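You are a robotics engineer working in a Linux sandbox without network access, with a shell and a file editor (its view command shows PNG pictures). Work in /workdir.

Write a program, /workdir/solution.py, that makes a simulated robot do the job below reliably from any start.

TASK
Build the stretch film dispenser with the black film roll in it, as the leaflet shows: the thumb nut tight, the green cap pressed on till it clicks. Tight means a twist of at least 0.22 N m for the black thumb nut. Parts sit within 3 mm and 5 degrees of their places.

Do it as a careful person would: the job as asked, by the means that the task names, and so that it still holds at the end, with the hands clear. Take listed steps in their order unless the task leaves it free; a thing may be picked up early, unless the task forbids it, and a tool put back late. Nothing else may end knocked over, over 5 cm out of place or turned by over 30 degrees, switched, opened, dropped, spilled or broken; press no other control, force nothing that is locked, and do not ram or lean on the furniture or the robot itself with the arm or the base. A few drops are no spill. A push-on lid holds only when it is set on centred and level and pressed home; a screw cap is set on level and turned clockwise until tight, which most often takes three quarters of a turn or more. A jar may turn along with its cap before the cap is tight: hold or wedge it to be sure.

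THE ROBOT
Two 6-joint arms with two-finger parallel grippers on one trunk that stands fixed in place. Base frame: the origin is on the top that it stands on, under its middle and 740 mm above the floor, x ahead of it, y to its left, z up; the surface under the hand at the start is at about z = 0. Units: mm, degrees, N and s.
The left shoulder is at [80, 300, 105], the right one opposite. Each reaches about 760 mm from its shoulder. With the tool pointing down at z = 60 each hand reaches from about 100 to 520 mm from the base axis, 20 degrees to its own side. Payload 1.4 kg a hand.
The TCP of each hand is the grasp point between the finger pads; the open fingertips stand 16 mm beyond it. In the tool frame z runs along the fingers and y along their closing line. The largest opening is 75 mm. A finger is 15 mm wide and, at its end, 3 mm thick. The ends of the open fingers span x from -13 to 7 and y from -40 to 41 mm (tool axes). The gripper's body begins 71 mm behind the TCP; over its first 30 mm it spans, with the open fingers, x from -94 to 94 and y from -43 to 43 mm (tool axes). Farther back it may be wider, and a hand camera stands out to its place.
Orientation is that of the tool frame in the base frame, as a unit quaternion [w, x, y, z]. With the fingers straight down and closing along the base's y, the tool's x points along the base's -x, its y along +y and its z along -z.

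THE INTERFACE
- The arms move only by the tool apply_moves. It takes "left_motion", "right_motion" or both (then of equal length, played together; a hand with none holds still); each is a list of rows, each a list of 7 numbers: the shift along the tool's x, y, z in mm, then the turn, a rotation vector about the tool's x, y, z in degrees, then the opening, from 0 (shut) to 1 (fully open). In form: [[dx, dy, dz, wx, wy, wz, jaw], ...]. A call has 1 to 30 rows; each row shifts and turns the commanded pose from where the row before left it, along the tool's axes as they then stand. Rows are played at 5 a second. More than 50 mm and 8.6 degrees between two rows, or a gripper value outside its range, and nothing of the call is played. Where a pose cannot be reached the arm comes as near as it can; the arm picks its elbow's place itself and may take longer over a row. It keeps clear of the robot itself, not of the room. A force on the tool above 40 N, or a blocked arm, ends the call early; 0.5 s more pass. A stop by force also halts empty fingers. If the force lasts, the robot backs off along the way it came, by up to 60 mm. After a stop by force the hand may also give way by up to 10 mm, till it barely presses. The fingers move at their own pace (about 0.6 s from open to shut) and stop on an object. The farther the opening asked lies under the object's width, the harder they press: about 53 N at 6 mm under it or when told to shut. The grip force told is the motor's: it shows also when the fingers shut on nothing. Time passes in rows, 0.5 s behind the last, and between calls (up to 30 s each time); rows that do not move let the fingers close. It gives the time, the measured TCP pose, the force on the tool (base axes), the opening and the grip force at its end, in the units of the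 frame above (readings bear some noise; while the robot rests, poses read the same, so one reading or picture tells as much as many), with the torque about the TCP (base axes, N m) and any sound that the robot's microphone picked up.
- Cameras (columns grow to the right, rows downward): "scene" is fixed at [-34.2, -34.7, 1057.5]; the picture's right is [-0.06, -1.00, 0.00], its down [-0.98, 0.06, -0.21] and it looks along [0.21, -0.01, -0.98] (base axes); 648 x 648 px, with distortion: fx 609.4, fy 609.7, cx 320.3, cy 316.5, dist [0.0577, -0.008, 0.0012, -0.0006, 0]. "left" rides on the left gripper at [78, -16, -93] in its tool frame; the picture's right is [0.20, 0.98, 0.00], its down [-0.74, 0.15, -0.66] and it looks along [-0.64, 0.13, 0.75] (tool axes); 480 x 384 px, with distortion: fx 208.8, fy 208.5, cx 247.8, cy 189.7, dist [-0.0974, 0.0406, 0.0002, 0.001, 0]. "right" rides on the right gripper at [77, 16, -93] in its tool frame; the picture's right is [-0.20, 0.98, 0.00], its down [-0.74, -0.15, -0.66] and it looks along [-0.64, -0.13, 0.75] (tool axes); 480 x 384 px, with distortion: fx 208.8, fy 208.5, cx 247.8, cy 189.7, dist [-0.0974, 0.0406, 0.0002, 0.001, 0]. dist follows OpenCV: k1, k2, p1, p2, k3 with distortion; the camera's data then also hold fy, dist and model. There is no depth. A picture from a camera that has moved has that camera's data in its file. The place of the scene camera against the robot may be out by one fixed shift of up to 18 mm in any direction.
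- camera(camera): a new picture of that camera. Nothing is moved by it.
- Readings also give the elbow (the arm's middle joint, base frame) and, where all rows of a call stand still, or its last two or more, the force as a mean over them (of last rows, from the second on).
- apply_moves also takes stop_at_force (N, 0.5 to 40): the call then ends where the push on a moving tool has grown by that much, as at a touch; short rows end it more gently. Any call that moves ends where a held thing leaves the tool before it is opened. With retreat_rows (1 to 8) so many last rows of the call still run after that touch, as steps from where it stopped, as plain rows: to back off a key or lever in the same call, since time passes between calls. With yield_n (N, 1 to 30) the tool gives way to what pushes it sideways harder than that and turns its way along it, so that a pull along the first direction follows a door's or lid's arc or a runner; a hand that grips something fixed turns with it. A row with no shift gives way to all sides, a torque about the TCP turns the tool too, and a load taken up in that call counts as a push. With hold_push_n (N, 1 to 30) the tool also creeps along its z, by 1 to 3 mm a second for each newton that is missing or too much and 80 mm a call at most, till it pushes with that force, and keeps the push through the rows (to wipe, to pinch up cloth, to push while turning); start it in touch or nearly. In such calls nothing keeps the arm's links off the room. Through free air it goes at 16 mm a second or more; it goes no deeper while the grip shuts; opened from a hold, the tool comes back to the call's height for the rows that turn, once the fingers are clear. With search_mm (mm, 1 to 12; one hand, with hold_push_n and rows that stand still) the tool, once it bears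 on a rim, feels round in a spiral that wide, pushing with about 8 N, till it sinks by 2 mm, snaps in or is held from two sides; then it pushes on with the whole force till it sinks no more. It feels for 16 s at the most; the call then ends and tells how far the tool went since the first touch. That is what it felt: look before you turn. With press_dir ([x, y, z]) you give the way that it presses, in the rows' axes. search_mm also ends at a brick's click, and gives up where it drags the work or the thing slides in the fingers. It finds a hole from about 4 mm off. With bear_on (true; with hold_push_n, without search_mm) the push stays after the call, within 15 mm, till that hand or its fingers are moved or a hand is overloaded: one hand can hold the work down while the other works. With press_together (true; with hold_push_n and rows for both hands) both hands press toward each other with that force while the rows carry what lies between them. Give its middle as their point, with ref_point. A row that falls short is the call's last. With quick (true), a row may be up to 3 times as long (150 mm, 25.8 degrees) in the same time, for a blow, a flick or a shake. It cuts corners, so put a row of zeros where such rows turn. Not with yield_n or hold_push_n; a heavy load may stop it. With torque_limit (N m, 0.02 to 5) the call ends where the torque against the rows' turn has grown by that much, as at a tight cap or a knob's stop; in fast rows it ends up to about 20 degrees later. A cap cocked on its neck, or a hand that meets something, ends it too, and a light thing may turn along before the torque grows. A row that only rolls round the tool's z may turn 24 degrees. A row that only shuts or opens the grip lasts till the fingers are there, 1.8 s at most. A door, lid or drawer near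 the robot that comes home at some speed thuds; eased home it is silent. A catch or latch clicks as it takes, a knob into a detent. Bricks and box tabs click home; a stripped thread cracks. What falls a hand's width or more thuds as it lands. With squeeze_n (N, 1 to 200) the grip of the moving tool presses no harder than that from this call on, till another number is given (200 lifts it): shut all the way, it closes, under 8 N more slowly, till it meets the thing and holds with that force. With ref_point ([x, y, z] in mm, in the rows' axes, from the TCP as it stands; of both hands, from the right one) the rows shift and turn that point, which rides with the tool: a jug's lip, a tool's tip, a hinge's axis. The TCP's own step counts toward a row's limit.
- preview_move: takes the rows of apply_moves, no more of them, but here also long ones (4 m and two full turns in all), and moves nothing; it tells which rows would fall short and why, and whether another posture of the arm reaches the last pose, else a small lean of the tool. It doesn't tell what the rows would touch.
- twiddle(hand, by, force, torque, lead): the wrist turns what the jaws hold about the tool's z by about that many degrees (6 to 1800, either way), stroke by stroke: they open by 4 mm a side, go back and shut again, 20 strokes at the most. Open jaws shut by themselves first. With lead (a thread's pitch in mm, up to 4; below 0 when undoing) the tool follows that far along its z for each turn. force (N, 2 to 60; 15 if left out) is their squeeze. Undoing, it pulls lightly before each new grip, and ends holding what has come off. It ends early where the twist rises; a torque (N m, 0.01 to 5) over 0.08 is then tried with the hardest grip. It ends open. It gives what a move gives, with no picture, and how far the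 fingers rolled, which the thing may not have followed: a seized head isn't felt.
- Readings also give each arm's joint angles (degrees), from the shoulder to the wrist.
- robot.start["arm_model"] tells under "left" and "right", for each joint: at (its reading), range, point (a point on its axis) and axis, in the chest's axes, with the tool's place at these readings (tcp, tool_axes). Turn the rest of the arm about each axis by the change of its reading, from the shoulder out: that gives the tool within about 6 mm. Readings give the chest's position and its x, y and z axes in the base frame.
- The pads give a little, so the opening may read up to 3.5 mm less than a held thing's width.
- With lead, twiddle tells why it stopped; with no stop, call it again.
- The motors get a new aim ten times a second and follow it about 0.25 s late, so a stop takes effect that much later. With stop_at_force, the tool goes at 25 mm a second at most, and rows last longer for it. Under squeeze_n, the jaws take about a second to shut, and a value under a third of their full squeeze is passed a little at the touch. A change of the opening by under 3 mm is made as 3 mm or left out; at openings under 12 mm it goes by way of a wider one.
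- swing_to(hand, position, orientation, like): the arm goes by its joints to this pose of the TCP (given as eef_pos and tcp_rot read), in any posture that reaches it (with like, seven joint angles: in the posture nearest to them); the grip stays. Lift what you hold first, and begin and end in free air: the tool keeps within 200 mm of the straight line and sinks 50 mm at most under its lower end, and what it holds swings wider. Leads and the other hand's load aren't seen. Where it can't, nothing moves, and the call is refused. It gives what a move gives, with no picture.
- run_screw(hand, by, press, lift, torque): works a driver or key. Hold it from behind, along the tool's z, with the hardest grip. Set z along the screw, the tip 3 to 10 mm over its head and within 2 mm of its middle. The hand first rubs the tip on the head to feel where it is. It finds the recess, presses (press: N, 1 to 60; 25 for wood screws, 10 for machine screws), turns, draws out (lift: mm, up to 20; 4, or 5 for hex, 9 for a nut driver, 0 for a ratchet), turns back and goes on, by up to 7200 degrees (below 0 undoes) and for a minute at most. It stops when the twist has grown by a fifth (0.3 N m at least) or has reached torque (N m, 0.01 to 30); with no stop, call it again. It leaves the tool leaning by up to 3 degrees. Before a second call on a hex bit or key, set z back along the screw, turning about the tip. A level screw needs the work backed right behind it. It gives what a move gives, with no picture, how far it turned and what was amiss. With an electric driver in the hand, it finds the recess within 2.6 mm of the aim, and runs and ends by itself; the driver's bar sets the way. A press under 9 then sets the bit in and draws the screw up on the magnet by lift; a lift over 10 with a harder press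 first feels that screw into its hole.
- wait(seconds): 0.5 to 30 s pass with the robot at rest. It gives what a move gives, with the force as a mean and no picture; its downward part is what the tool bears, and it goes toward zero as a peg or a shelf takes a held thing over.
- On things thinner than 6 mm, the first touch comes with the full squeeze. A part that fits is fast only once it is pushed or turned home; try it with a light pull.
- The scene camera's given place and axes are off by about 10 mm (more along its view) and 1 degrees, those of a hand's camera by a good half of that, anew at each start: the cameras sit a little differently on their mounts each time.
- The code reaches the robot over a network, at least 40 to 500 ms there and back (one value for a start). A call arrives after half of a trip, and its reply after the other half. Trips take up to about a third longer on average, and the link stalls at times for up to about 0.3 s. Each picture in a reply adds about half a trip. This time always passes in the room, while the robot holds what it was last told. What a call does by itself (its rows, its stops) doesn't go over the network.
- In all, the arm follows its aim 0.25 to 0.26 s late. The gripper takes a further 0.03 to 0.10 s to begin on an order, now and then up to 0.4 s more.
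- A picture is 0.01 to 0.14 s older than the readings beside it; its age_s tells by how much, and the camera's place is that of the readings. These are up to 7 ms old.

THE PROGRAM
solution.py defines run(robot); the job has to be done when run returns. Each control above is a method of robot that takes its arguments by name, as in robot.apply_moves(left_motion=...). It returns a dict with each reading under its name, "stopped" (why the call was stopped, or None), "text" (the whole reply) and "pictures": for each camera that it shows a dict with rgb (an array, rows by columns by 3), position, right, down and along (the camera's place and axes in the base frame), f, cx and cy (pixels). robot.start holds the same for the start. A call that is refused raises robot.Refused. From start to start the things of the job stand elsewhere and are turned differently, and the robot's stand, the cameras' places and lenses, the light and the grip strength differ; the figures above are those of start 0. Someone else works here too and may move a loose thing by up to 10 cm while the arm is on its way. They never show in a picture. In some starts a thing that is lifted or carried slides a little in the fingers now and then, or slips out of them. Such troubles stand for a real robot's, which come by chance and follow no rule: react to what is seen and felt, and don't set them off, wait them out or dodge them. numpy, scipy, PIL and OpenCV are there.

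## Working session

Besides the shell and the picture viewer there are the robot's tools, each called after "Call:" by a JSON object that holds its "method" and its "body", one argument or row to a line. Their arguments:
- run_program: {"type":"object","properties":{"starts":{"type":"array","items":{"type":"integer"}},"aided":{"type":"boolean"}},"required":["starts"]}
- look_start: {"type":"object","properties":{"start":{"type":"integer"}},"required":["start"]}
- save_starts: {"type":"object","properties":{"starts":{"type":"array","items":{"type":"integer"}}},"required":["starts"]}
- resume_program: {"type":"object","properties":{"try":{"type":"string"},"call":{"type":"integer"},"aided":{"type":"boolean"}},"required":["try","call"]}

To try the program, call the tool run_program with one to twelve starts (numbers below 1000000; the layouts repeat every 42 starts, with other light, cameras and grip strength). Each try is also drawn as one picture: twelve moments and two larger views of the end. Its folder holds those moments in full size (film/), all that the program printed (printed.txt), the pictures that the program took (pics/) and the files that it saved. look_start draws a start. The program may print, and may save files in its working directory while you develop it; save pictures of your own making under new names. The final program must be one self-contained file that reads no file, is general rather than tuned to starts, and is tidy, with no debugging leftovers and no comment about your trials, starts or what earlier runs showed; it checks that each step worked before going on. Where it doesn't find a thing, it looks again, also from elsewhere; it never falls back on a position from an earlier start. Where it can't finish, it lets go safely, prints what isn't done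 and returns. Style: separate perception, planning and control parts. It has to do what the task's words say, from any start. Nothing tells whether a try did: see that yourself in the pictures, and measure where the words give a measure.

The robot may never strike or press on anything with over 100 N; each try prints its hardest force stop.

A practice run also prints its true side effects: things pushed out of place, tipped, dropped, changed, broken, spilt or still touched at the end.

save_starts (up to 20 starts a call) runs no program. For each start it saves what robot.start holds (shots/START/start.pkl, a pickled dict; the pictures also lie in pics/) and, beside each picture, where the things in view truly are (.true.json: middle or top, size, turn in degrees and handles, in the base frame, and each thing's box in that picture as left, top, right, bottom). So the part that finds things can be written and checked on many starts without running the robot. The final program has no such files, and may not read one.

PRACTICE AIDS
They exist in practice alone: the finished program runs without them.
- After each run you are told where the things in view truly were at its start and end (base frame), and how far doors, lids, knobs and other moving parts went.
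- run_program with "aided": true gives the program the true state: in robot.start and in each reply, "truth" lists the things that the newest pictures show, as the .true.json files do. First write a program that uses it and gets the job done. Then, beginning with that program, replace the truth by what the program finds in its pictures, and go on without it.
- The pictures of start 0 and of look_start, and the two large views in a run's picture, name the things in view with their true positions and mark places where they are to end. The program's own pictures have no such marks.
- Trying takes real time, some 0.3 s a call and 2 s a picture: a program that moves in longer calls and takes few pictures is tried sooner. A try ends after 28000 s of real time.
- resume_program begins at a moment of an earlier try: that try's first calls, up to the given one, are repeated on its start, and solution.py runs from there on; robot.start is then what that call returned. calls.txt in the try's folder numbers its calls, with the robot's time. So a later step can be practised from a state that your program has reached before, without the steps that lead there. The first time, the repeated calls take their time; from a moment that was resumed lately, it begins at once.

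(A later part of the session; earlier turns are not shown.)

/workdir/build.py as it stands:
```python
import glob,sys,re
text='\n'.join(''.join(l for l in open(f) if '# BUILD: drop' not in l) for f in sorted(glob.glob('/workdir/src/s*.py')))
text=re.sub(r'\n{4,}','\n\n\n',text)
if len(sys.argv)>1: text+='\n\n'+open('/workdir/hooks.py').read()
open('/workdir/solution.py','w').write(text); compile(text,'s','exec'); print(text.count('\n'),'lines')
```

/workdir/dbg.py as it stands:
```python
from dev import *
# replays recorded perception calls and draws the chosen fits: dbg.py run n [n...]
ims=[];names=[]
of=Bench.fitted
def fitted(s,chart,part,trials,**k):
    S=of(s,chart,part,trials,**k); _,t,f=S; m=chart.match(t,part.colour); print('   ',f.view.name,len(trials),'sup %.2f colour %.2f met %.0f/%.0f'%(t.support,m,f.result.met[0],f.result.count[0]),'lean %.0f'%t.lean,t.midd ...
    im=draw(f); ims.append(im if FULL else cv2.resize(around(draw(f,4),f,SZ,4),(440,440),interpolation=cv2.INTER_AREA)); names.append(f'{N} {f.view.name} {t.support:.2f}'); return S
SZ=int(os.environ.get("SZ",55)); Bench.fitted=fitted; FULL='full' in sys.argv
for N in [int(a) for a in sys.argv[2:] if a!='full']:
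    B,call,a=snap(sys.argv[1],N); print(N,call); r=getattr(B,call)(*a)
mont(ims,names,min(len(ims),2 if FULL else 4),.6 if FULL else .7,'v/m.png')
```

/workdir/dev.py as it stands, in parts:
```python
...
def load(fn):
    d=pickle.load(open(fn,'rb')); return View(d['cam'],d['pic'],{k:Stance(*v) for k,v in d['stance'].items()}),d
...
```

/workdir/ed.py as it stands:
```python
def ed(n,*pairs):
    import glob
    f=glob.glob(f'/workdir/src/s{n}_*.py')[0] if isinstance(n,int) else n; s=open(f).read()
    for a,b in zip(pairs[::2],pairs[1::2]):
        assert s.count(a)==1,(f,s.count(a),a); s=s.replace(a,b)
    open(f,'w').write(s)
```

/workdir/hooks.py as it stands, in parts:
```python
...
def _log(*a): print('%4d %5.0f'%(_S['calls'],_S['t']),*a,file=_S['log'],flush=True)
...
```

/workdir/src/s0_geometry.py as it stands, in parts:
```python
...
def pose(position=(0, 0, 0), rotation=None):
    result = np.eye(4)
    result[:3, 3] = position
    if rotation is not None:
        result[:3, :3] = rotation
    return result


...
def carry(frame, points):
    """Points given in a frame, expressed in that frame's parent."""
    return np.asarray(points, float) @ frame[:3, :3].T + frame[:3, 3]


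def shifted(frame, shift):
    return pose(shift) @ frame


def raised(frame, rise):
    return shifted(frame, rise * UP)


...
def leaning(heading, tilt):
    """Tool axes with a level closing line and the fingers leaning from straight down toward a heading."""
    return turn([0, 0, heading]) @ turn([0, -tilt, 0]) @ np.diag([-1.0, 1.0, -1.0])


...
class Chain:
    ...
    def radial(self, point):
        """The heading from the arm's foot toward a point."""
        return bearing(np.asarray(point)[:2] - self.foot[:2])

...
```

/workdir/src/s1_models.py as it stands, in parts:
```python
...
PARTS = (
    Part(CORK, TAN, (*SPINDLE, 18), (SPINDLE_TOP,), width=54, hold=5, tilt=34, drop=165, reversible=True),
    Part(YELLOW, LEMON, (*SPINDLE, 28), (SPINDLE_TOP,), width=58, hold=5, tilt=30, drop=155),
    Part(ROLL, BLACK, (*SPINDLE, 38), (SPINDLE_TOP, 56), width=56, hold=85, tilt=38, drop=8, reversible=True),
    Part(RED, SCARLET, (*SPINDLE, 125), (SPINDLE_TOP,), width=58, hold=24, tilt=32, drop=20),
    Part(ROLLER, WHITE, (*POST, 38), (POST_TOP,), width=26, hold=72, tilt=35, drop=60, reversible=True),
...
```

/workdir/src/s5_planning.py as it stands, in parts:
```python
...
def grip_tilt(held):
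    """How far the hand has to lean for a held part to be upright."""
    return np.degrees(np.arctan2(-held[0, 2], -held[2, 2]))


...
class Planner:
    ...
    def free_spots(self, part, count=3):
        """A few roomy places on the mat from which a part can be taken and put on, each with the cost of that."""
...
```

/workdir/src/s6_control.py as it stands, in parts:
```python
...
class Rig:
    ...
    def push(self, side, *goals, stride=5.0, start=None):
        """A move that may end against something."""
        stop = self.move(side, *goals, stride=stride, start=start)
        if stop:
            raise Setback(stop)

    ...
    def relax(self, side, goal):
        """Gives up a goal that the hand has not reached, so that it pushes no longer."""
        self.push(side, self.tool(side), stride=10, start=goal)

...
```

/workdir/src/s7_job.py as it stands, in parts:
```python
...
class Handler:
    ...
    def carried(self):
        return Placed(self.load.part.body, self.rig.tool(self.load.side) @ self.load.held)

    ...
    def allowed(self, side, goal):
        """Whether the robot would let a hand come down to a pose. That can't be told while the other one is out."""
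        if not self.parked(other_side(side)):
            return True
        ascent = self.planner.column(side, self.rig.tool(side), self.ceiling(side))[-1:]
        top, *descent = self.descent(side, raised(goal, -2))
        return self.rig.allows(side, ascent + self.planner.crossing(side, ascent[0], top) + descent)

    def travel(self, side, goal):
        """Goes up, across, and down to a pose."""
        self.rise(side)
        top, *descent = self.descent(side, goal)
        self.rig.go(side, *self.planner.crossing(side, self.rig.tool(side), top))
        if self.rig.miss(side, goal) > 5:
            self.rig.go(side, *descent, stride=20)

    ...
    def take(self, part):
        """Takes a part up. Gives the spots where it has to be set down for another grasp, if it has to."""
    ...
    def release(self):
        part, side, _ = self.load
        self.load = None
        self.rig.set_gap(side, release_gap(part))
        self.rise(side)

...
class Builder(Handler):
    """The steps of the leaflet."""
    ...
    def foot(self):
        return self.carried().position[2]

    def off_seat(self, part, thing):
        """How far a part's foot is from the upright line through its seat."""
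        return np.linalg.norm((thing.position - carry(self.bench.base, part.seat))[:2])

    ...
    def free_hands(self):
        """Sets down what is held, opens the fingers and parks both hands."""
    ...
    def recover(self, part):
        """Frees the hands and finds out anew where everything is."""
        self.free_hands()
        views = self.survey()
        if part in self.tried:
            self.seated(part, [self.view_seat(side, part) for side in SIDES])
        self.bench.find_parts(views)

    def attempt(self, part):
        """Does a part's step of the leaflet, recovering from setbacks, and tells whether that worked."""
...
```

View /workdir/v/m.png

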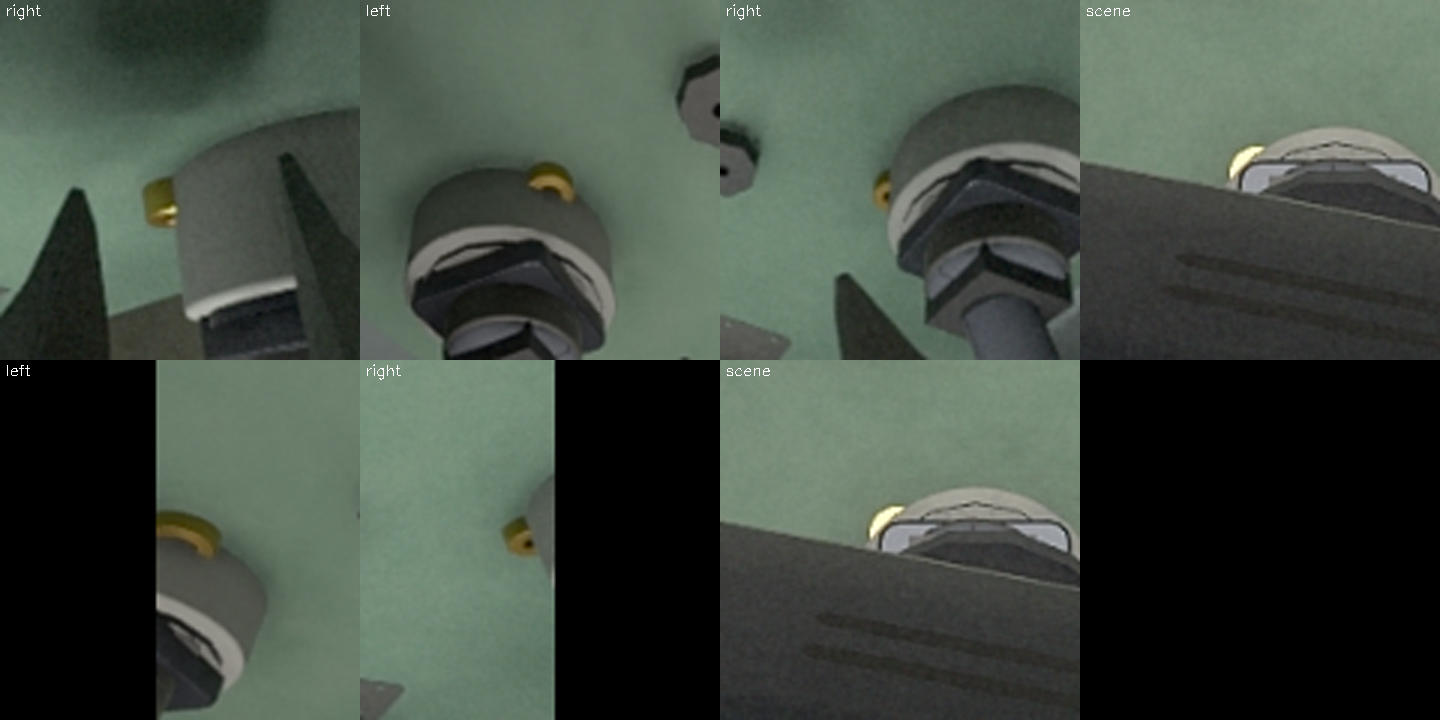

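```bash
cd /workdir; ./lg 052_start70 285 470 | cut -c1-200; echo; ./lg 052_start119 795 865 | cut -c1-200
```

```text
 285 522 plan_fetch roller right cost 0.2 tilt 35 head 15 gap 44 1s
 287 526 #41 examine roller moved [0.6 -0.7 -0.6] lean 0 sup 0.82 rel [79.3 -263.7] truth [83. -260.] z8.0 tilt0 0.5s
 290 531 #42 examine roller moved [-0. 0.7 1.4] lean 0 sup 0.67 rel [79.3 -263.] truth [83. -260.] z8.0 tilt0 0.5s
 292 535 reach_for at [0.5 0.2 72.6] 3s
 297 544 take gap 24.6 3s
 304 556 #43 follow_base left True [-0.2 -1.4 -0.2] 0.2s
 304 556 bring_over Mounting(cost=0.0, yaw=140, release=38) ['right', 'left'] 1s
 306 556 #44 measure roller moved [-0.3 2.1 -3.9] in base [1.2 -38.2 220.] axis [-2.6 -3.3] sup 0.67 truth [-1. -39.] z180.0 tilt4 1.4s
 309 565 force right [0.9, 3.6, 18.8]
 310 567 >> ['right_motion'] ['right hand out of reach, approached as far as the arm can: row 6 (row 6: joint 4 at its end (1 is at the shoulder); short by 4.0 mm and 1.0 degrees)']
 310 567 force right [2.2, 3.4, 19.5]
 311 569 lower to 194.0 in base [29.9 -8.8 211.3] axis [-6.1 -7.2] 0s
 313 569 #45 measure roller NONEtruth [12. -27.] z175.0 tilt14 1.3s
 313 569 #46 measure roller moved [-4.9 -4.5 7.] in base [24.9 -12.7 218.3] axis [-7. -8.1] sup 0.47 truth [12. -27.] z175.0 tilt14 1.5s
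 314 575 force right [1.7, 1.2, 18.1]
 315 576 >> ['right_motion'] ['right hand out of reach, approached as far as the arm can: row 1 (row 1: joint 4 at its end (1 is at the shoulder); short by 5.0 mm and 0.0 degrees)']
 315 576 force right [1.3, 3.0, 20.4]
 315 576 align SETBACK something holds the right hand up
 315 576 thread SETBACK something holds the right hand up
 316 577 >> ['right_motion'] ['right hand out of reach, approached as far as the arm can: row 1 (row 1: joint 4 at its end (1 is at the shoulder); short by 15.0 mm and 0.0 degrees)']
 317 578 >> ['right_motion'] ['right hand out of reach, approached as far as the arm can: row 1 (row 1: joint 4 at its end (1 is at the shoulder); short by 9.0 mm and 0.0 degrees)']
 318 582 force right [1.7, 2.2, 18.2]
 319 582 veto right hand would fall short: row 1, 2, 3, 4 (row 1: joint 4 at its end (1 is at the shoulder); short by 22.0 mm and 0.0 degrees; another posture of th
 320 582 veto right hand would fall short: row 1, 2, 3, 4 (row 1: joint 4 at its end (1 is at the shoulder); short by 22.0 mm and 0.0 degrees; another posture of th
 321 582 veto right hand would fall short: row 1, 2, 3, 4 (row 1: joint 4 at its end (1 is at the shoulder); short by 22.0 mm and 0.0 degrees; another posture of th
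 322 582 veto right hand would fall short: row 1, 2, 3, 4, 5 (row 1: joint 4 at its end (1 is at the shoulder); short by 22.0 mm and 0.0 degrees; another posture of
 323 582 veto right hand would fall short: row 1, 2, 3, 4, 5, 6 (row 1: joint 4 at its end (1 is at the shoulder); short by 22.0 mm and 0.0 degrees; another posture
 324 582 veto right hand would fall short: row 1, 2, 3, 4, 5, 6, 7, 8 (row 1: joint 4 at its end (1 is at the shoulder); short by 22.0 mm and 0.0 degrees; another p
 325 582 veto right hand would fall short: row 1, 2, 3 (row 1: joint 4 at its end (1 is at the shoulder); short by 22.0 mm and 0.0 degrees; another posture of the a
 326 582 veto right hand would fall short: row 1, 2, 3 (row 1: joint 4 at its end (1 is at the shoulder); short by 22.0 mm and 0.0 degrees; another posture of the a
 327 582 veto right hand would fall short: row 1, 2, 3, 4, 5, 6, 7, 8, 9, 10, 11 (row 1: joint 4 at its end (1 is at the shoulder); short by 22.0 mm and 0.0 degrees
 328 582 veto right hand would fall short: row 1, 2, 3, 4, 13 (row 1: joint 4 at its end (1 is at the shoulder); short by 22.0 mm and 0.0 degrees; no clear posture 
 329 582 veto right hand would fall short: row 1, 2, 3, 4, 5, 6, 7, 8, 9, 10, 11, 12, 13 (row 1: joint 4 at its end (1 is at the shoulder); short by 22.0 mm and 0.0
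 330 582 veto right hand would fall short: row 1, 2, 3, 4, 5, 6, 7, 8, 9, 10, 11, 12, 13, 14 (row 1: joint 4 at its end (1 is at the shoulder); short by 22.0 mm and
 331 582 veto right hand would fall short: row 1, 2, 3, 4, 5, 6, 7, 8, 9, 10, 11, 12, 13, 14 (row 1: joint 4 at its end (1 is at the shoulder); short by 22.0 mm and
 332 582 veto right hand would fall short: row 1, 2, 3, 4, 5, 6, 7, 8, 9, 10, 11 (row 1: joint 4 at its end (1 is at the shoulder); short by 22.0 mm and 0.0 degrees
 333 582 veto right hand would fall short: row 1, 2, 3, 4, 5, 6, 7, 8, 9, 10, 11, 12, 13, 14, 15, 16 (row 1: joint 4 at its end (1 is at the shoulder); short by 22.
 334 582 veto right hand would fall short: row 1, 2, 3, 4, 5, 6, 7, 8, 9, 10, 11, 12, 13, 14, 15 (row 1: joint 4 at its end (1 is at the shoulder); short by 22.0 mm
 335 582 veto right hand would fall short: row 1, 2, 3, 4, 5, 6, 7, 8, 9, 10, 11, 12 (row 1: joint 4 at its end (1 is at the shoulder); short by 22.0 mm and 0.0 deg
 336 582 veto right hand would fall short: row 1 (row 1: joint 4 at its end (1 is at the shoulder); short by 22.0 mm and 0.0 degrees; another posture of the arm rea
 337 582 veto right hand would fall short: row 1 (row 1: joint 4 at its end (1 is at the shoulder); short by 22.0 mm and 0.0 degrees; another posture of the arm rea
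 338 582 veto right hand would fall short: row 1, 2 (row 1: joint 4 at its end (1 is at the shoulder); short by 22.0 mm and 0.0 degrees; another posture of the arm 
 339 582 veto right hand would fall short: row 1, 2, 3 (row 1: joint 4 at its end (1 is at the shoulder); short by 22.0 mm and 0.0 degrees; another posture of the a
 340 582 veto right hand would fall short: row 1 (row 1: joint 4 at its end (1 is at the shoulder); short by 22.0 mm and 0.0 degrees; another posture of the arm rea
 341 582 veto right hand would fall short: row 1, 2, 3 (row 1: joint 4 at its end (1 is at the shoulder); short by 22.0 mm and 0.0 degrees; another posture of the a
 342 582 veto right hand would fall short: row 1 (row 1: joint 4 at its end (1 is at the shoulder); short by 22.0 mm and 0.0 degrees; another posture of the arm rea
 343 582 veto right hand would fall short: row 1, 2 (row 1: joint 4 at its end (1 is at the shoulder); short by 22.0 mm and 0.0 degrees; another posture of the arm 
 344 582 veto right hand would fall short: row 1, 2, 3, 4, 5, 6, 7, 8, 9, 10, 11, 12, 13, 14, 15, 16 (row 1: joint 4 at its end (1 is at the shoulder); short by 22.
 345 582 veto right hand would fall short: row 1, 2, 3, 4, 5, 6, 7, 8, 9, 10 (row 1: joint 4 at its end (1 is at the shoulder); short by 22.0 mm and 0.0 degrees; an
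 346 582 veto right hand would fall short: row 1, 2, 3, 4 (row 1: joint 4 at its end (1 is at the shoulder); short by 22.0 mm and 0.0 degrees; another posture of th
 347 582 veto right hand would fall short: row 1, 2, 3, 4 (row 1: joint 4 at its end (1 is at the shoulder); short by 22.0 mm and 0.0 degrees; another posture of th
 348 582 veto right hand would fall short: row 1, 2, 3, 4, 5 (row 1: joint 4 at its end (1 is at the shoulder); short by 22.0 mm and 0.0 degrees; another posture of
 349 582 veto right hand would fall short: row 1, 2, 3, 4, 5, 6, 7, 8, 9, 10 (row 1: joint 4 at its end (1 is at the shoulder); short by 22.0 mm and 0.0 degrees; an
 350 582 veto right hand would fall short: row 1, 2, 3, 4, 5, 6, 7, 8, 9, 10, 11, 12, 13, 14 (row 1: joint 4 at its end (1 is at the shoulder); short by 22.0 mm and
 351 582 veto right hand would fall short: row 1, 2, 3, 4, 5, 6, 7, 8, 9, 10, 11, 12, 13, 14, 15, 16 (row 1: joint 4 at its end (1 is at the shoulder); short by 22.
 352 582 veto right hand would fall short: row 1, 2, 3, 4, 5, 6, 7, 8, 9, 10, 11, 12, 13, 14 (row 1: joint 4 at its end (1 is at the shoulder); short by 22.0 mm and
 353 582 veto right hand would fall short: row 1, 2, 3, 4, 5, 6, 7, 8, 9, 10, 11 (row 1: joint 4 at its end (1 is at the shoulder); short by 22.0 mm and 0.0 degrees
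 354 582 veto right hand would fall short: row 1, 2, 3, 4, 5, 6, 7, 8, 9 (row 1: joint 4 at its end (1 is at the shoulder); short by 22.0 mm and 0.0 degrees; no cle
 355 582 veto right hand would fall short: row 1, 2, 3, 4, 5, 6, 7, 8, 9, 11 (row 1: joint 4 at its end (1 is at the shoulder); short by 22.0 mm and 0.0 degrees; no
 356 582 veto right hand would fall short: row 1, 2, 3, 4, 5, 6, 7, 8, 9, 10, 11, 12, 13 (row 1: joint 4 at its end (1 is at the shoulder); short by 22.0 mm and 0.0
 357 582 veto right hand would fall short: row 1, 2, 3, 4, 5, 6, 7, 8, 9, 10, 11, 12, 13, 14, 15, 16 (row 1: joint 4 at its end (1 is at the shoulder); short by 22.
 358 582 veto right hand would fall short: row 1, 2, 3 (row 1: joint 4 at its end (1 is at the shoulder); short by 22.0 mm and 0.0 degrees; another posture of the a
 359 582 veto right hand would fall short: row 1, 2 (row 1: joint 4 at its end (1 is at the shoulder); short by 22.0 mm and 0.0 degrees; another posture of the arm 
 360 582 veto right hand would fall short: row 1 (row 1: joint 4 at its end (1 is at the shoulder); short by 22.0 mm and 0.0 degrees; another posture of the arm rea
 361 582 veto right hand would fall short: row 1, 2 (row 1: joint 4 at its end (1 is at the shoulder); short by 22.0 mm and 0.0 degrees; another posture of the arm 
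 362 582 veto right hand would fall short: row 1, 2, 3 (row 1: joint 4 at its end (1 is at the shoulder); short by 22.0 mm and 0.0 degrees; another posture of the a
 363 582 veto right hand would fall short: row 1, 2, 3, 4, 5, 6, 7, 8, 9, 10, 11, 12, 13, 14, 15 (row 1: joint 4 at its end (1 is at the shoulder); short by 22.0 mm
 364 582 veto right hand would fall short: row 1, 2, 3, 4, 5, 6, 7, 8, 9, 10 (row 1: joint 4 at its end (1 is at the shoulder); short by 22.0 mm and 0.0 degrees; an
 365 582 veto right hand would fall short: row 1, 2, 3, 4 (row 1: joint 4 at its end (1 is at the shoulder); short by 22.0 mm and 0.0 degrees; another posture of th
 366 582 veto right hand would fall short: row 1, 2, 3, 4, 5, 6 (row 1: joint 4 at its end (1 is at the shoulder); short by 22.0 mm and 0.0 degrees; another posture
 367 582 veto right hand would fall short: row 1, 2, 3, 4, 5, 6 (row 1: joint 4 at its end (1 is at the shoulder); short by 22.0 mm and 0.0 degrees; another posture
 368 582 veto right hand would fall short: row 1, 2, 3, 4, 5, 6, 7, 8, 9, 10 (row 1: joint 4 at its end (1 is at the shoulder); short by 22.0 mm and 0.0 degrees; an
 369 582 veto right hand would fall short: row 1, 2, 3, 4, 5, 6, 7, 8, 9, 10, 11, 12, 13, 14 (row 1: joint 4 at its end (1 is at the shoulder); short by 22.0 mm and
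 370 582 veto right hand would fall short: row 1, 2, 3, 4, 5, 6, 7, 8, 9, 10, 11, 12, 13, 14, 15, 16 (row 1: joint 4 at its end (1 is at the shoulder); short by 22.
 371 582 veto right hand would fall short: row 1, 2, 3, 4, 5, 6, 7, 8, 9, 10, 11, 12, 13 (row 1: joint 4 at its end (1 is at the shoulder); short by 22.0 mm and 0.0
 372 582 veto right hand would fall short: row 1, 2, 3, 4, 5, 6, 7, 8, 9, 10, 11 (row 1: joint 4 at its end (1 is at the shoulder); short by 22.0 mm and 0.0 degrees
 373 582 veto right hand would fall short: row 1, 2, 3, 4, 5, 6, 7, 8, 9 (row 1: joint 4 at its end (1 is at the shoulder); short by 22.0 mm and 0.0 degrees; anothe
 374 582 veto right hand would fall short: row 1, 2, 3, 4, 5, 6, 7, 8, 9, 10 (row 1: joint 4 at its end (1 is at the shoulder); short by 22.0 mm and 0.0 degrees; no
 375 582 veto right hand would fall short: row 1, 2, 3, 4, 5, 6, 7, 8, 9, 10, 11, 12, 13 (row 1: joint 4 at its end (1 is at the shoulder); short by 22.0 mm and 0.0
 376 582 veto right hand would fall short: row 1, 2, 3, 4, 5, 6, 7, 8, 9, 10, 11, 12, 13, 14, 15 (row 1: joint 4 at its end (1 is at the shoulder); short by 22.0 mm
 377 582 veto right hand would fall short: row 1, 2, 3 (row 1: joint 4 at its end (1 is at the shoulder); short by 22.0 mm and 0.0 degrees; another posture of the a
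 378 582 veto right hand would fall short: row 1, 2 (row 1: joint 4 at its end (1 is at the shoulder); short by 22.0 mm and 0.0 degrees; another posture of the arm 
 379 582 veto right hand would fall short: row 1 (row 1: joint 4 at its end (1 is at the shoulder); short by 22.0 mm and 0.0 degrees; another posture of the arm rea
 380 582 veto right hand would fall short: row 1, 2 (row 1: joint 4 at its end (1 is at the shoulder); short by 22.0 mm and 0.0 degrees; another posture of the arm 
 381 582 veto right hand would fall short: row 1, 2, 3 (row 1: joint 4 at its end (1 is at the shoulder); short by 22.0 mm and 0.0 degrees; another posture of the a
 382 582 veto right hand would fall short: row 1, 2, 3, 4, 5, 6, 7, 8, 9, 10, 11, 12, 13, 14, 15, 16 (row 1: joint 4 at its end (1 is at the shoulder); short by 22.
 383 582 veto right hand would fall short: row 1, 2, 3, 4, 5, 6, 7, 8, 9, 10 (row 1: joint 4 at its end (1 is at the shoulder); short by 22.0 mm and 0.0 degrees; an
 384 582 veto right hand would fall short: row 1, 2, 3, 4, 5 (row 1: joint 4 at its end (1 is at the shoulder); short by 22.0 mm and 0.0 degrees; another posture of
 385 582 veto right hand would fall short: row 1, 2, 3 (row 1: joint 4 at its end (1 is at the shoulder); short by 22.0 mm and 0.0 degrees; another posture of the a
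 386 582 veto right hand would fall short: row 1, 2, 3, 4 (row 1: joint 4 at its end (1 is at the shoulder); short by 22.0 mm and 0.0 degrees; another posture of th
 387 582 veto right hand would fall short: row 1, 2, 3, 4, 5, 6, 7, 8, 9 (row 1: joint 4 at its end (1 is at the shoulder); short by 22.0 mm and 0.0 degrees; anothe
 388 582 veto right hand would fall short: row 1, 2, 3, 4, 5, 6, 7, 8, 9, 10, 11, 12, 13, 14, 15 (row 1: joint 4 at its end (1 is at the shoulder); short by 22.0 mm
 389 582 veto right hand would fall short: row 1, 2, 3, 4, 5, 6, 7, 8, 9, 10, 11, 12, 13, 14 (row 1: joint 4 at its end (1 is at the shoulder); short by 22.0 mm and
 390 582 veto right hand would fall short: row 1, 2, 3, 4, 5, 6, 7, 8, 9, 10, 11 (row 1: joint 4 at its end (1 is at the shoulder); short by 22.0 mm and 0.0 degrees
 391 582 veto right hand would fall short: row 1, 2, 3, 4, 5, 6, 7, 8 (row 1: joint 4 at its end (1 is at the shoulder); short by 22.0 mm and 0.0 degrees; no clear 
 392 582 veto right hand would fall short: row 1, 2, 3, 4, 5, 6, 7, 8, 9, 11 (row 1: joint 4 at its end (1 is at the shoulder); short by 22.0 mm and 0.0 degrees; no
 393 582 veto right hand would fall short: row 1, 2, 3, 4, 5, 6, 7, 8, 9, 10, 11, 12, 13, 14 (row 1: joint 4 at its end (1 is at the shoulder); short by 22.0 mm and
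 394 582 veto right hand would fall short: row 1, 2, 3 (row 1: joint 4 at its end (1 is at the shoulder); short by 22.0 mm and 0.0 degrees; another posture of the a
 395 582 veto right hand would fall short: row 1, 2 (row 1: joint 4 at its end (1 is at the shoulder); short by 22.0 mm and 0.0 degrees; another posture of the arm 
 396 582 veto right hand would fall short: row 1 (row 1: joint 4 at its end (1 is at the shoulder); short by 22.0 mm and 0.0 degrees; another posture of the arm rea
 397 582 veto right hand would fall short: row 1, 2 (row 1: joint 4 at its end (1 is at the shoulder); short by 22.0 mm and 0.0 degrees; another posture of the arm 
 398 582 veto right hand would fall short: row 1, 2, 3, 4 (row 1: joint 4 at its end (1 is at the shoulder); short by 22.0 mm and 0.0 degrees; another posture of th
 398 582 set_down SETBACK no place to set the white guide roller down
 399 624 >> ['right_motion'] ['heard: thud']
 436 702 #47 find_fixtures True [309. 12.4] -1 19.0s
 444 739 #48 measure roller moved [0.8 0.1 -0.] in base [0.5 -42.8 38.] axis [0.3 -0.3] sup 0.87 truth [0. -43.] z38.0 tilt0 1.3s
 444 739 #49 find_parts nut[123. -42.]67 cap[546. -234.]80 bar[333. -207.]73 collar[138. 84.]65 8.5s
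 444 739 recover 37s
 444 739 attempt =========== roller True 45s
 445 739 plan_fetch bar right cost 0.5 tilt 32 head 90 gap 46 0s
 450 758 #50 examine bar moved [-5. 6.1 -2.3] lean 0 sup 0.99 rel [18.7 -213.2] truth [25. -215.] z18.0 tilt0 0.5s
 451 758 plan_fetch bar right cost 0.5 tilt 32 head 90 gap 46 0s
 453 760 #51 examine bar moved [-0.2 1.5 0.4] lean 0 sup 0.95 rel [18.4 -211.7] truth [25. -215.] z18.0 tilt0 0.6s
 457 766 #52 examine bar moved [0.7 -1.9 2.1] lean 0 sup 0.85 rel [19.2 -213.8] truth [25. -215.] z18.0 tilt0 0.6s
 459 770 reach_for at [0.1 0.7 8.5] 2s
 463 778 take gap 26.9 2s
 470 791 #53 follow_base left True [0.1 0.1 -0.] 0.2s
 470 791 bring_over Mounting(cost=0.1, yaw=90, release=161) ['right', 'left'] 1s

 795 1133 lower to 194.0 in base [-0.2 -40.6 193.2] axis [-0. -0.3] 0s
 797 1133 #105 measure cap moved [0.2 0.6 0.3] in base [-0.2 -40.3 193.5] axis [-0.3 -0.7] sup 0.85 truth [-1. -41.] z192.0 tilt3 1.1s
 800 1135 #106 measure cap moved [0.4 0.6 0.5] in base [0.1 -42.8 186.5] axis [0.1 -0.5] sup 0.79 truth [0. -44.] z184.0 tilt3 0.9s
 800 1135 align (0, 0) off [0.1 0.2 0.5] 2s
 805 1141 #107 measure cap moved [-0.1 0.2 0.3] in base [1.5 -43.5 188.] axis [-0.1 -0.6] sup 0.82 truth [1. -44.] z186.0 tilt3 1.0s
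 814 1148 #108 measure cap moved [-0.4 0.4 0.1] in base [-0.4 -42.5 186.8] axis [0. 0.] sup 0.84 truth [-1. -44.] z185.0 tilt2 1.1s
 815 1151 align (0, 0) off [-0.1 0. 0.9] 2s
 818 1156 >> ['left_motion'] ['heard: snap']
 820 1156 #109 measure cap moved [0.5 0.2 -0.1] in base [-0.2 -41.4 173.6] axis [0.6 -1.5] sup 0.82 truth [0. -43.] z172.0 tilt2 1.2s
 822 1160 align SETBACK something holds the left hand up
 822 1160 thread SETBACK something holds the left hand up
 858 1230 #110 find_fixtures True [306.3 15.1] -1 18.2s
 865 1263 #111 measure cap moved [0.5 0.1 -3.8] in base [0.5 -43. 169.2] axis [-0.1 0.1] sup 0.62 truth [0. -43.] z172.0 tilt0 1.3s
 865 1263 #112 find_parts 2.0s
 865 1263 recover 23s
 865 1263 press 0s
 865 1263 attempt =========== cap True 36s
```

```bash
cd /workdir; export OMP_NUM_THREADS=1 OPENBLAS_NUM_THREADS=1; python3 dbg.py 052_start70 44 46 full; grep -E "^(29[5-9]|30[0-9])" runs/052_start70/calls.txt | cut -c1-150
```

```text
44 measure
    right 1 sup 0.55 colour 0.13 met 32/47 lean 4 [308.8  -28.54 281.17] [18.] [24.]
    left 1 sup 0.67 colour 0.03 met 26/30 lean 4 [308.16 -29.63 281.36] [78.5] [93.]
46 measure
    right 1 sup 0.47 colour 0.06 met 29/48 lean 11 [327.3   -9.44 278.7 ] [8.] [13.]
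    left 1 sup 0.18 colour 0.01 met 8/30 lean 12 [328.56  -8.97 278.22] [81.5] [93.]
295 539.9 s apply_moves
296 543.2 s apply_moves
297 544.5 s apply_moves
298 547.6 s apply_moves
299 548.7 s apply_moves
300 549.8 s apply_moves
301 551.4 s apply_moves
302 555.1 s apply_moves
303 556.2 s apply_moves
304 556.7 s camera
305 557.5 s camera
306 558.1 s camera
307 561.2 s apply_moves
308 562.8 s apply_moves
309 564.9 s apply_moves
```

View /workdir/v/m.png

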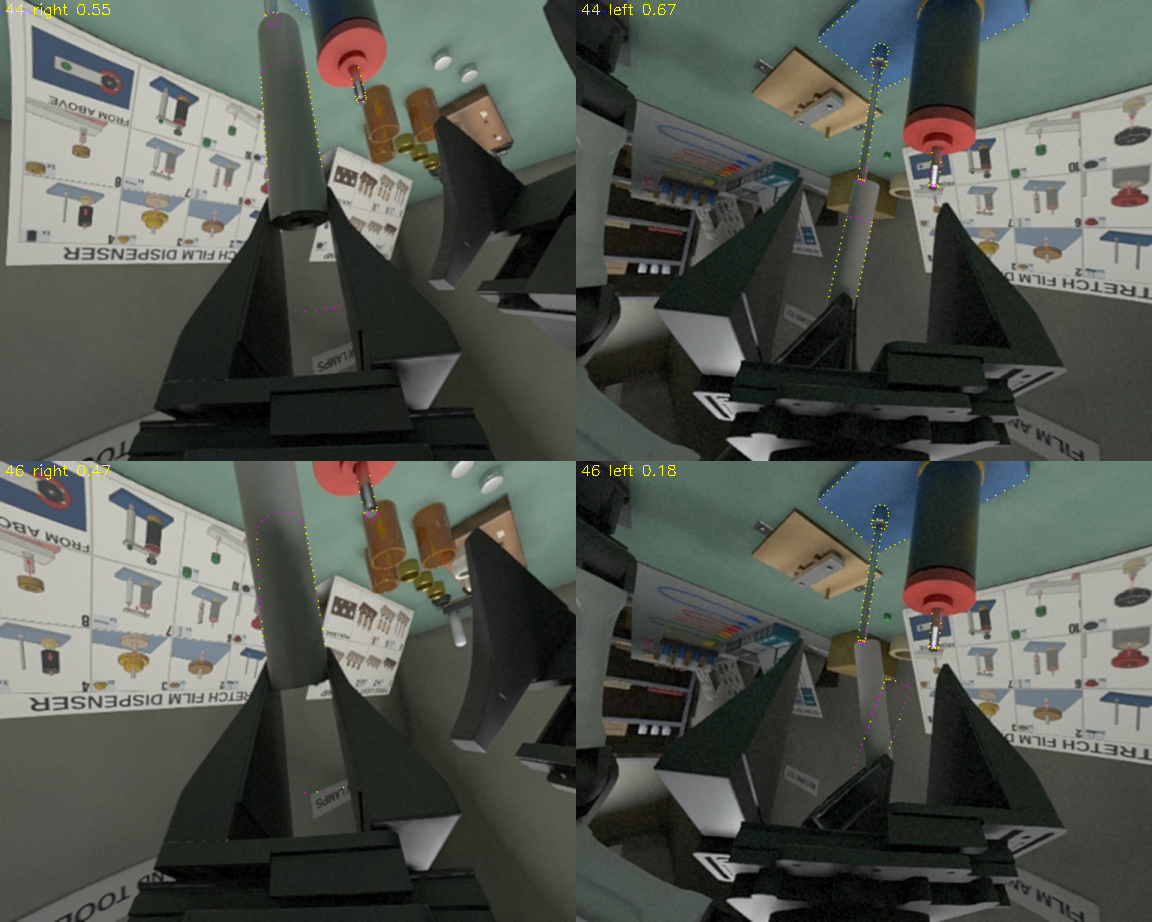

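```bash
cd /workdir; python3 - <<'E'
from ed import ed
ed(7,'''            for depth in (15, 22):
                self.rig.push(side, raised(hover, -depth), stride=3, start=aim)
                aim = raised(hover, -depth)
                if self.foot() < entry - 2.5:
                    break
            if self.foot() < entry - 2.5 and self.off_seat(part, self.carried()) < 6.5:
                self.rig.relax(side, aim)
                return
            self.rig.push(side, raised(hover, 2), start=aim)
''','''            self.rig.sounds.clear()
            for rise in (-15, -22, 2):
                if rise > 0 or self.foot() > entry - 2.5:
                    self.rig.push(side, raised(hover, rise), stride=3, start=aim)
                    aim = raised(hover, rise)
                if self.foot() < entry - 2.5 and self.off_seat(part, self.carried()) < 6.5:
                    self.rig.relax(side, aim)
                    return
''','''        self.rig.sounds.clear()
        for entry in part.entries:''','''        for entry in part.entries:''')
ed(5,'''                if cost < best[0] and (not checked or self.allowed(side, frame)):
                    best = cost, frame
''','''            if cost < best[0] and checked and not self.allowed(side, frame):
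                cost += self.TOUCH
            if cost < best[0]:
                best = cost, frame
''')
E
sed -n '/def setting_down/,/return best/p' src/s5*; cat xrun.py; cat lg
```

```text
    def setting_down(self, side, part, held, spots, space, checked=False):
        """The cost and the tool's pose for setting a held part on one of some spots, as nearly upright as can be."""
        best, gap, tilt = (np.inf, None), release_gap(part), grip_tilt(held)
        leans = (0,) if part.oblong else (0, -12, 12, -24, 24) if part.body.height < part.width else (0, -8, 8)
        if abs(tilt) > 80:
            leans += tuple(-np.sign(tilt) * np.arange(36, 109, 12))
        for lean, (onward, place), swing in product(leans, spots, range(-90, 91, 30)):
            frame = pose(rotation=leaning(self.chains[side].radial(place) + swing, tilt + lean))
            part_hull = carry(frame @ held, part.body.hull)
            lowest = min(part_hull[:, 2].min(), carry(frame, FINGERTIP)[:, 2].min())
            frame = shifted(frame, place - (*part_hull[:, :2].mean(0), lowest - 1))
            cost = onward + 0.03 * abs(lean) + 0.002 * abs(swing)
            if cost < best[0]:
                cost += self.worst(side, [frame, *self.column(side, frame, CRUISE)], gap, space)
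            if cost < best[0] and checked and not self.allowed(side, frame):
                cost += self.TOUCH
            if cost < best[0]:
                best = cost, frame
        return best
# xrun.py : dev build plus another run() from stdin
import sys,os
os.system('python3 build.py dev'); s=open('solution.py').read(); open('solution.py','w').write(s+'\n'+sys.stdin.read())
#!/bin/bash
# lg run [from] : shortened log
cut -c1-210 $(ls -d runs/$1* | sort -V | head -1)/log.txt | sed -e 's/byaw.*\] / /' -e 's/np.float64(\([0-9]*\.[0-9]\)[0-9]*)/\1/g' -e 's/  */ /g' -e 's/\[ /[/g' -e 's/ \]/]/g' | awk -v f=${2:-0} -v t=${3:-99999} '$1>=f && $1<=t || !($1+0>0)'
```

```bash
cd /workdir; python3 xrun.py <<'E'
def _run(robot):
    b=Builder(robot); b.recover(PARTS[0]); part=PARTS[2]
    b.take(part); side=b.load.side
    place=b.planner.free_spots(part)[0][1]; held=b.load.held
    frame=pose(rotation=leaning(b.rig.chains[side].radial(place), grip_tilt(held)-42))
    h=carry(frame@held,part.body.hull); frame=shifted(frame,place-(*h[:,:2].mean(0),h[:,2].min()-6))
    b.travel(side,frame); b.release(); b.surveys=0; _log('TOPPLED')
    for part in PARTS[:3]:
        if not b.attempt(part): print('Not done',part.name); break
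    b.free_hands()
E
```

```text
2302 lines
```

Call:
{"method": "run_program", "body": {
  "starts": [0,1,2,4,5,6],
  "aided": true
}}

```text
start 0: the program ran to its end; ended at 420 s after 262 calls; force stops 0; side effects: none; picture: runs/053_start0/film.png
truly, at the start (base frame, mm): cork brake disc middle [169.0, -22.0, 5.0], turned 90.0 degrees; yellow core plug middle [457.0, 14.0, 14.0], turned 161.0 degrees; black film roll middle [224.0, 171.0, 53.0], turned 63.0 degrees; red core plug middle [495.0, -272.0, 18.0], turned -116.0 degrees; white guide roller middle [388.0, -245.0, 69.0], turned -90.0 degrees; bridge bar middle [334.0, -193.0, 23.0], turned -91.0 degrees; brass collar middle [68.0, -56.0, 6.0], turned 101.0 degrees; black thumb nut middle [195.0, 4.0, 11.0], turned -48.0 degrees; green end cap middle [389.0, 57.0, 9.0], turned 179.0 degrees; amber shade middle [395.0, 290.0, 43.0], turned 90.0 degrees; amber shade middle [445.0, 370.0, 43.0], turned 90.0 degrees; amber shade middle [345.0, 370.0, 43.0], turned 90.0 degrees; silver knob middle [280.0, 300.0, 9.0], turned 90.0 degrees; silver knob middle [260.0, 370.0, 9.0], turned 90.0 degrees; brass sleeve middle [435.0, 485.0, 15.0], turned 90.0 degrees; brass sleeve middle [435.0, 570.0, 15.0], turned 90.0 degrees
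truly, at the end (base frame, mm): yellow core plug middle [305.0, 57.0, 42.0], turned 122.0 degrees; black film roll middle [306.0, 56.0, 90.0], turned 12.0 degrees; red core plug middle [495.0, -272.0, 18.0], turned -116.0 degrees; white guide roller middle [388.0, -245.0, 69.0], turned -90.0 degrees; bridge bar middle [334.0, -193.0, 23.0], turned -91.0 degrees; brass collar middle [68.0, -56.0, 6.0], turned 101.0 degrees; black thumb nut middle [185.0, -6.0, 10.0], turned -49.0 degrees; green end cap middle [389.0, 57.0, 9.0], turned 179.0 degrees; amber shade middle [345.0, 370.0, 43.0], turned 90.0 degrees; silver knob middle [260.0, 370.0, 9.0], turned 90.0 degrees; amber shade middle [395.0, 290.0, 43.0], turned 90.0 degrees; silver knob middle [280.0, 300.0, 9.0], turned 90.0 degrees; amber shade middle [445.0, 370.0, 43.0], turned 90.0 degrees; table lamp base middle [310.0, 570.0, 41.0], turned -90.0 degrees; dispenser base middle [305.0, 15.0, 98.0], turned -90.0 degrees; leaflet middle [644.0, 570.0, 133.0], turned -90.0 degrees
real 326 cpu 91 robot 420

start 1: the program crashed; ended at 124 s after 51 calls; force stops 0; side effects: film roll is still touched; picture: runs/053_start1/film.png
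truly, at the start (base frame, mm): cork brake disc middle [183.0, 132.0, 5.0], turned 87.0 degrees; yellow core plug middle [347.0, 196.0, 14.0], turned -79.0 degrees; black film roll middle [517.0, 200.0, 53.0], turned 72.0 degrees; red core plug middle [456.0, -17.0, 18.0], turned -104.0 degrees; white guide roller middle [388.0, -245.0, 69.0], turned -90.0 degrees; bridge bar middle [330.0, -200.0, 23.0], turned -90.0 degrees; brass collar middle [194.0, -245.0, 6.0], turned -108.0 degrees; black thumb nut middle [82.0, -42.0, 10.0], turned 72.0 degrees; green end cap middle [161.0, 54.0, 9.0], turned -151.0 degrees; amber shade middle [395.0, 290.0, 43.0], turned 90.0 degrees; amber shade middle [445.0, 370.0, 43.0], turned 90.0 degrees; amber shade middle [345.0, 370.0, 43.0], turned 90.0 degrees; silver knob middle [280.0, 300.0, 9.0], turned 90.0 degrees; silver knob middle [260.0, 370.0, 9.0], turned 90.0 degrees; brass sleeve middle [435.0, 485.0, 15.0], turned 90.0 degrees; brass sleeve middle [435.0, 570.0, 15.0], turned 90.0 degrees
truly, at the end (base frame, mm): cork brake disc middle [183.0, 132.0, 5.0], turned 87.0 degrees; black film roll middle [168.0, -144.0, 106.0], turned 0.0 degrees; red core plug middle [456.0, -17.0, 18.0], turned -104.0 degrees; white guide roller middle [388.0, -245.0, 69.0], turned -90.0 degrees; bridge bar middle [330.0, -200.0, 23.0], turned -90.0 degrees; brass collar middle [194.0, -245.0, 6.0], turned -108.0 degrees; black thumb nut middle [82.0, -42.0, 10.0], turned 72.0 degrees; green end cap middle [161.0, 54.0, 9.0], turned -151.0 degrees; dispenser base middle [305.0, 15.0, 98.0], turned -90.0 degrees
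Traceback (most recent call last):
  File "solution.py", line 2294, in run
    try: _run(_Robot(robot))
         ~~~~^^^^^^^^^^^^^^^
  File "solution.py", line 2310, in _run
    b.travel(side,frame); b.release(); b.surveys=0; _log('TOPPLED')
    ~~~~~~~~^^^^^^^^^^^^
  File "solution.py", line 1839, in travel
    self.rig.go(side, *descent, stride=20)
    ~~~~~~~~~~~^^^^^^^^^^^^^^^^^^^^^^^^^^^
  File "solution.py", line 1739, in go
    raise Setback(f"the {side} hand did not get where it was sent")
<run_path>.Setback: the left hand did not get where it was sent

start 2: the program ran to its end; ended at 386 s after 248 calls; force stops 0; side effects: none; picture: runs/053_start2/film.png
truly, at the start (base frame, mm): cork brake disc middle [362.0, 82.0, 5.0], turned -49.0 degrees; yellow core plug middle [135.0, 61.0, 14.0], turned 146.0 degrees; black film roll middle [420.0, -38.0, 53.0], turned 73.0 degrees; red core plug middle [485.0, -395.0, 18.0], turned 70.0 degrees; white guide roller middle [388.0, -345.0, 69.0], turned -90.0 degrees; bridge bar middle [330.0, -300.0, 23.0], turned -90.0 degrees; brass collar middle [500.0, -168.0, 6.0], turned -102.0 degrees; black thumb nut middle [432.0, -206.0, 10.0], turned 137.0 degrees; green end cap middle [158.0, -135.0, 9.0], turned 45.0 degrees; amber shade middle [445.0, 270.0, 43.0], turned 90.0 degrees; amber shade middle [345.0, 270.0, 43.0], turned 90.0 degrees; amber shade middle [395.0, 190.0, 43.0], turned 90.0 degrees; brass sleeve middle [435.0, 385.0, 15.0], turned 90.0 degrees; silver knob middle [280.0, 200.0, 9.0], turned 90.0 degrees; dispenser base middle [305.0, -85.0, 98.0], turned -90.0 degrees; brass sleeve middle [435.0, 470.0, 15.0], turned 90.0 degrees
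truly, at the end (base frame, mm): cork brake disc middle [305.0, -42.0, 23.0], turned -117.0 degrees; yellow core plug middle [304.0, -42.0, 42.0], turned 121.0 degrees; black film roll middle [304.0, -42.0, 90.0], turned 44.0 degrees; red core plug middle [485.0, -395.0, 18.0], turned 70.0 degrees; white guide roller middle [388.0, -345.0, 69.0], turned -90.0 degrees; bridge bar middle [330.0, -300.0, 23.0], turned -90.0 degrees; brass collar middle [500.0, -168.0, 6.0], turned -102.0 degrees; black thumb nut middle [432.0, -206.0, 10.0], turned 137.0 degrees; green end cap middle [158.0, -135.0, 9.0], turned 45.0 degrees; amber shade middle [345.0, 270.0, 43.0], turned 90.0 degrees; table lamp base middle [310.0, 470.0, 41.0], turned -90.0 degrees; silver knob middle [260.0, 270.0, 9.0], turned 90.0 degrees; amber shade middle [445.0, 270.0, 43.0], turned 90.0 degrees; brass sleeve middle [435.0, 470.0, 15.0], turned 90.0 degrees; silver knob middle [280.0, 200.0, 9.0], turned 90.0 degrees; amber shade middle [395.0, 190.0, 43.0], turned 90.0 degrees
real 312 cpu 87 robot 386

start 4: the program ran to its end; ended at 459 s after 270 calls; force stops 0; side effects: none; picture: runs/053_start4/film.png
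truly, at the start (base frame, mm): cork brake disc middle [201.0, 189.0, 5.0], turned -70.0 degrees; yellow core plug middle [416.0, 53.0, 14.0], turned -87.0 degrees; black film roll middle [480.0, 248.0, 53.0], turned -152.0 degrees; red core plug middle [489.0, -220.0, 18.0], turned -94.0 degrees; white guide roller middle [388.0, -245.0, 69.0], turned -90.0 degrees; bridge bar middle [327.0, -193.0, 23.0], turned -87.0 degrees; brass collar middle [408.0, -24.0, 6.0], turned -57.0 degrees; black thumb nut middle [184.0, 26.0, 10.0], turned -45.0 degrees; green end cap middle [494.0, -6.0, 9.0], turned -43.0 degrees; amber shade middle [395.0, 290.0, 43.0], turned 90.0 degrees; amber shade middle [445.0, 370.0, 43.0], turned 90.0 degrees; amber shade middle [345.0, 370.0, 43.0], turned 90.0 degrees; silver knob middle [280.0, 300.0, 9.0], turned 90.0 degrees; silver knob middle [260.0, 370.0, 9.0], turned 90.0 degrees; brass sleeve middle [435.0, 485.0, 15.0], turned 90.0 degrees; brass sleeve middle [435.0, 570.0, 15.0], turned 90.0 degrees
truly, at the end (base frame, mm): cork brake disc middle [305.0, 58.0, 23.0], turned -52.0 degrees; yellow core plug middle [305.0, 58.0, 42.0], turned -52.0 degrees; black film roll middle [306.0, 58.0, 90.0], turned -97.0 degrees; red core plug middle [489.0, -220.0, 18.0], turned -94.0 degrees; white guide roller middle [388.0, -245.0, 69.0], turned -90.0 degrees; bridge bar middle [327.0, -193.0, 23.0], turned -87.0 degrees; brass collar middle [408.0, -24.0, 6.0], turned -57.0 degrees; black thumb nut middle [184.0, 26.0, 10.0], turned -45.0 degrees; green end cap middle [494.0, -6.0, 9.0], turned -43.0 degrees; amber shade middle [345.0, 370.0, 43.0], turned 90.0 degrees; silver knob middle [260.0, 370.0, 9.0], turned 90.0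 degrees; silver knob middle [280.0, 300.0, 9.0], turned 90.0 degrees; amber shade middle [395.0, 290.0, 43.0], turned 90.0 degrees; amber shade middle [445.0, 370.0, 43.0], turned 90.0 degrees; table lamp base middle [310.0, 570.0, 41.0], turned -90.0 degrees; brass sleeve middle [435.0, 485.0, 15.0], turned 90.0 degrees
real 330 cpu 94 robot 459

start 5: the program crashed; ended at 113 s after 49 calls; force stops 0; side effects: film roll is still touched; picture: runs/053_start5/film.png
truly, at the start (base frame, mm): cork brake disc middle [438.0, 61.0, 5.0], turned 163.0 degrees; yellow core plug middle [160.0, 84.0, 14.0], turned -146.0 degrees; black film roll middle [342.0, 184.0, 53.0], turned 151.0 degrees; red core plug middle [463.0, 151.0, 18.0], turned -92.0 degrees; white guide roller middle [388.0, -245.0, 69.0], turned -90.0 degrees; bridge bar middle [330.0, -200.0, 23.0], turned -90.0 degrees; brass collar middle [272.0, -383.0, 6.0], turned -94.0 degrees; black thumb nut middle [487.0, -131.0, 10.0], turned 60.0 degrees; amber shade middle [395.0, 290.0, 43.0], turned 90.0 degrees; amber shade middle [445.0, 370.0, 43.0], turned 90.0 degrees; amber shade middle [345.0, 370.0, 43.0], turned 90.0 degrees; silver knob middle [280.0, 300.0, 9.0], turned 90.0 degrees; silver knob middle [260.0, 370.0, 9.0], turned 90.0 degrees; brass sleeve middle [435.0, 485.0, 15.0], turned 90.0 degrees; brass sleeve middle [435.0, 570.0, 15.0], turned 90.0 degrees; table lamp base middle [310.0, 570.0, 41.0], turned -90.0 degrees
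truly, at the end (base frame, mm): cork brake disc middle [438.0, 61.0, 5.0], turned 163.0 degrees; yellow core plug middle [160.0, 84.0, 14.0], turned -146.0 degrees; black film roll middle [154.0, -134.0, 99.0], turned 105.0 degrees; red core plug middle [463.0, 151.0, 18.0], turned -92.0 degrees; white guide roller middle [388.0, -245.0, 69.0], turned -90.0 degrees; bridge bar middle [330.0, -200.0, 23.0], turned -90.0 degrees; brass collar middle [272.0, -383.0, 6.0], turned -94.0 degrees; black thumb nut middle [487.0, -131.0, 10.0], turned 60.0 degrees; green end cap middle [499.0, -205.0, 9.0], turned 98.0 degrees; dispenser base middle [305.0, 15.0, 98.0], turned -90.0 degrees; blue plug middle [367.0, -595.0, 7.0], turned -90.0 degrees; spares carton middle [670.0, -425.0, 55.0], turned 93.0 degrees
Traceback (most recent call last):
  File "solution.py", line 2294, in run
    try: _run(_Robot(robot))
         ~~~~^^^^^^^^^^^^^^^
  File "solution.py", line 2310, in _run
    b.travel(side,frame); b.release(); b.surveys=0; _log('TOPPLED')
    ~~~~~~~~^^^^^^^^^^^^
  File "solution.py", line 1839, in travel
    self.rig.go(side, *descent, stride=20)
    ~~~~~~~~~~~^^^^^^^^^^^^^^^^^^^^^^^^^^^
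  File "solution.py", line 1739, in go
    raise Setback(f"the {side} hand did not get where it was sent")
<run_path>.Setback: the left hand did not get where it was sent

start 6: the program ran to its end; ended at 414 s after 248 calls; force stops 0; side effects: none; picture: runs/053_start6/film.png
truly, at the start (base frame, mm): cork brake disc middle [186.0, -132.0, 5.0], turned 145.0 degrees; yellow core plug middle [407.0, 132.0, 14.0], turned -66.0 degrees; black film roll middle [472.0, -35.0, 53.0], turned 63.0 degrees; red core plug middle [445.0, -153.0, 18.0], turned -52.0 degrees; white guide roller middle [388.0, -296.0, 69.0], turned -90.0 degrees; bridge bar middle [330.0, -250.0, 23.0], turned -90.0 degrees; brass collar middle [401.0, -30.0, 6.0], turned -174.0 degrees; black thumb nut middle [269.0, -298.0, 18.0], turned 165.0 degrees; green end cap middle [519.0, -309.0, 9.0], turned 64.0 degrees; amber shade middle [445.0, 320.0, 43.0], turned 90.0 degrees; amber shade middle [395.0, 240.0, 43.0], turned 90.0 degrees; amber shade middle [345.0, 320.0, 43.0], turned 90.0 degrees; silver knob middle [280.0, 250.0, 9.0], turned 90.0 degrees; silver knob middle [260.0, 320.0, 9.0], turned 90.0 degrees; brass sleeve middle [435.0, 435.0, 15.0], turned 90.0 degrees; brass sleeve middle [435.0, 520.0, 15.0], turned 90.0 degrees
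truly, at the end (base frame, mm): cork brake disc middle [305.0, 8.0, 23.0], turned -180.0 degrees; yellow core plug middle [305.0, 7.0, 42.0], turned 168.0 degrees; black film roll middle [305.0, 6.0, 90.0], turned 58.0 degrees; red core plug middle [445.0, -153.0, 18.0], turned -52.0 degrees; white guide roller middle [388.0, -295.0, 69.0], turned -90.0 degrees; bridge bar middle [330.0, -250.0, 23.0], turned -90.0 degrees; brass collar middle [401.0, -30.0, 6.0], turned -174.0 degrees; black thumb nut middle [269.0, -298.0, 18.0], turned 165.0 degrees; green end cap middle [519.0, -309.0, 9.0], turned 64.0 degrees; amber shade middle [345.0, 320.0, 43.0], turned 90.0 degrees; silver knob middle [260.0, 320.0, 9.0], turned 90.0 degrees; amber shade middle [445.0, 320.0, 43.0], turned 90.0 degrees; silver knob middle [280.0, 250.0, 9.0], turned 90.0 degrees; table lamp base middle [310.0, 520.0, 41.0], turned -90.0 degrees; amber shade middle [395.0, 240.0, 43.0], turned 90.0 degrees; brass sleeve middle [435.0, 435.0, 15.0], turned 90.0 degrees
real 310 cpu 88 robot 414
```

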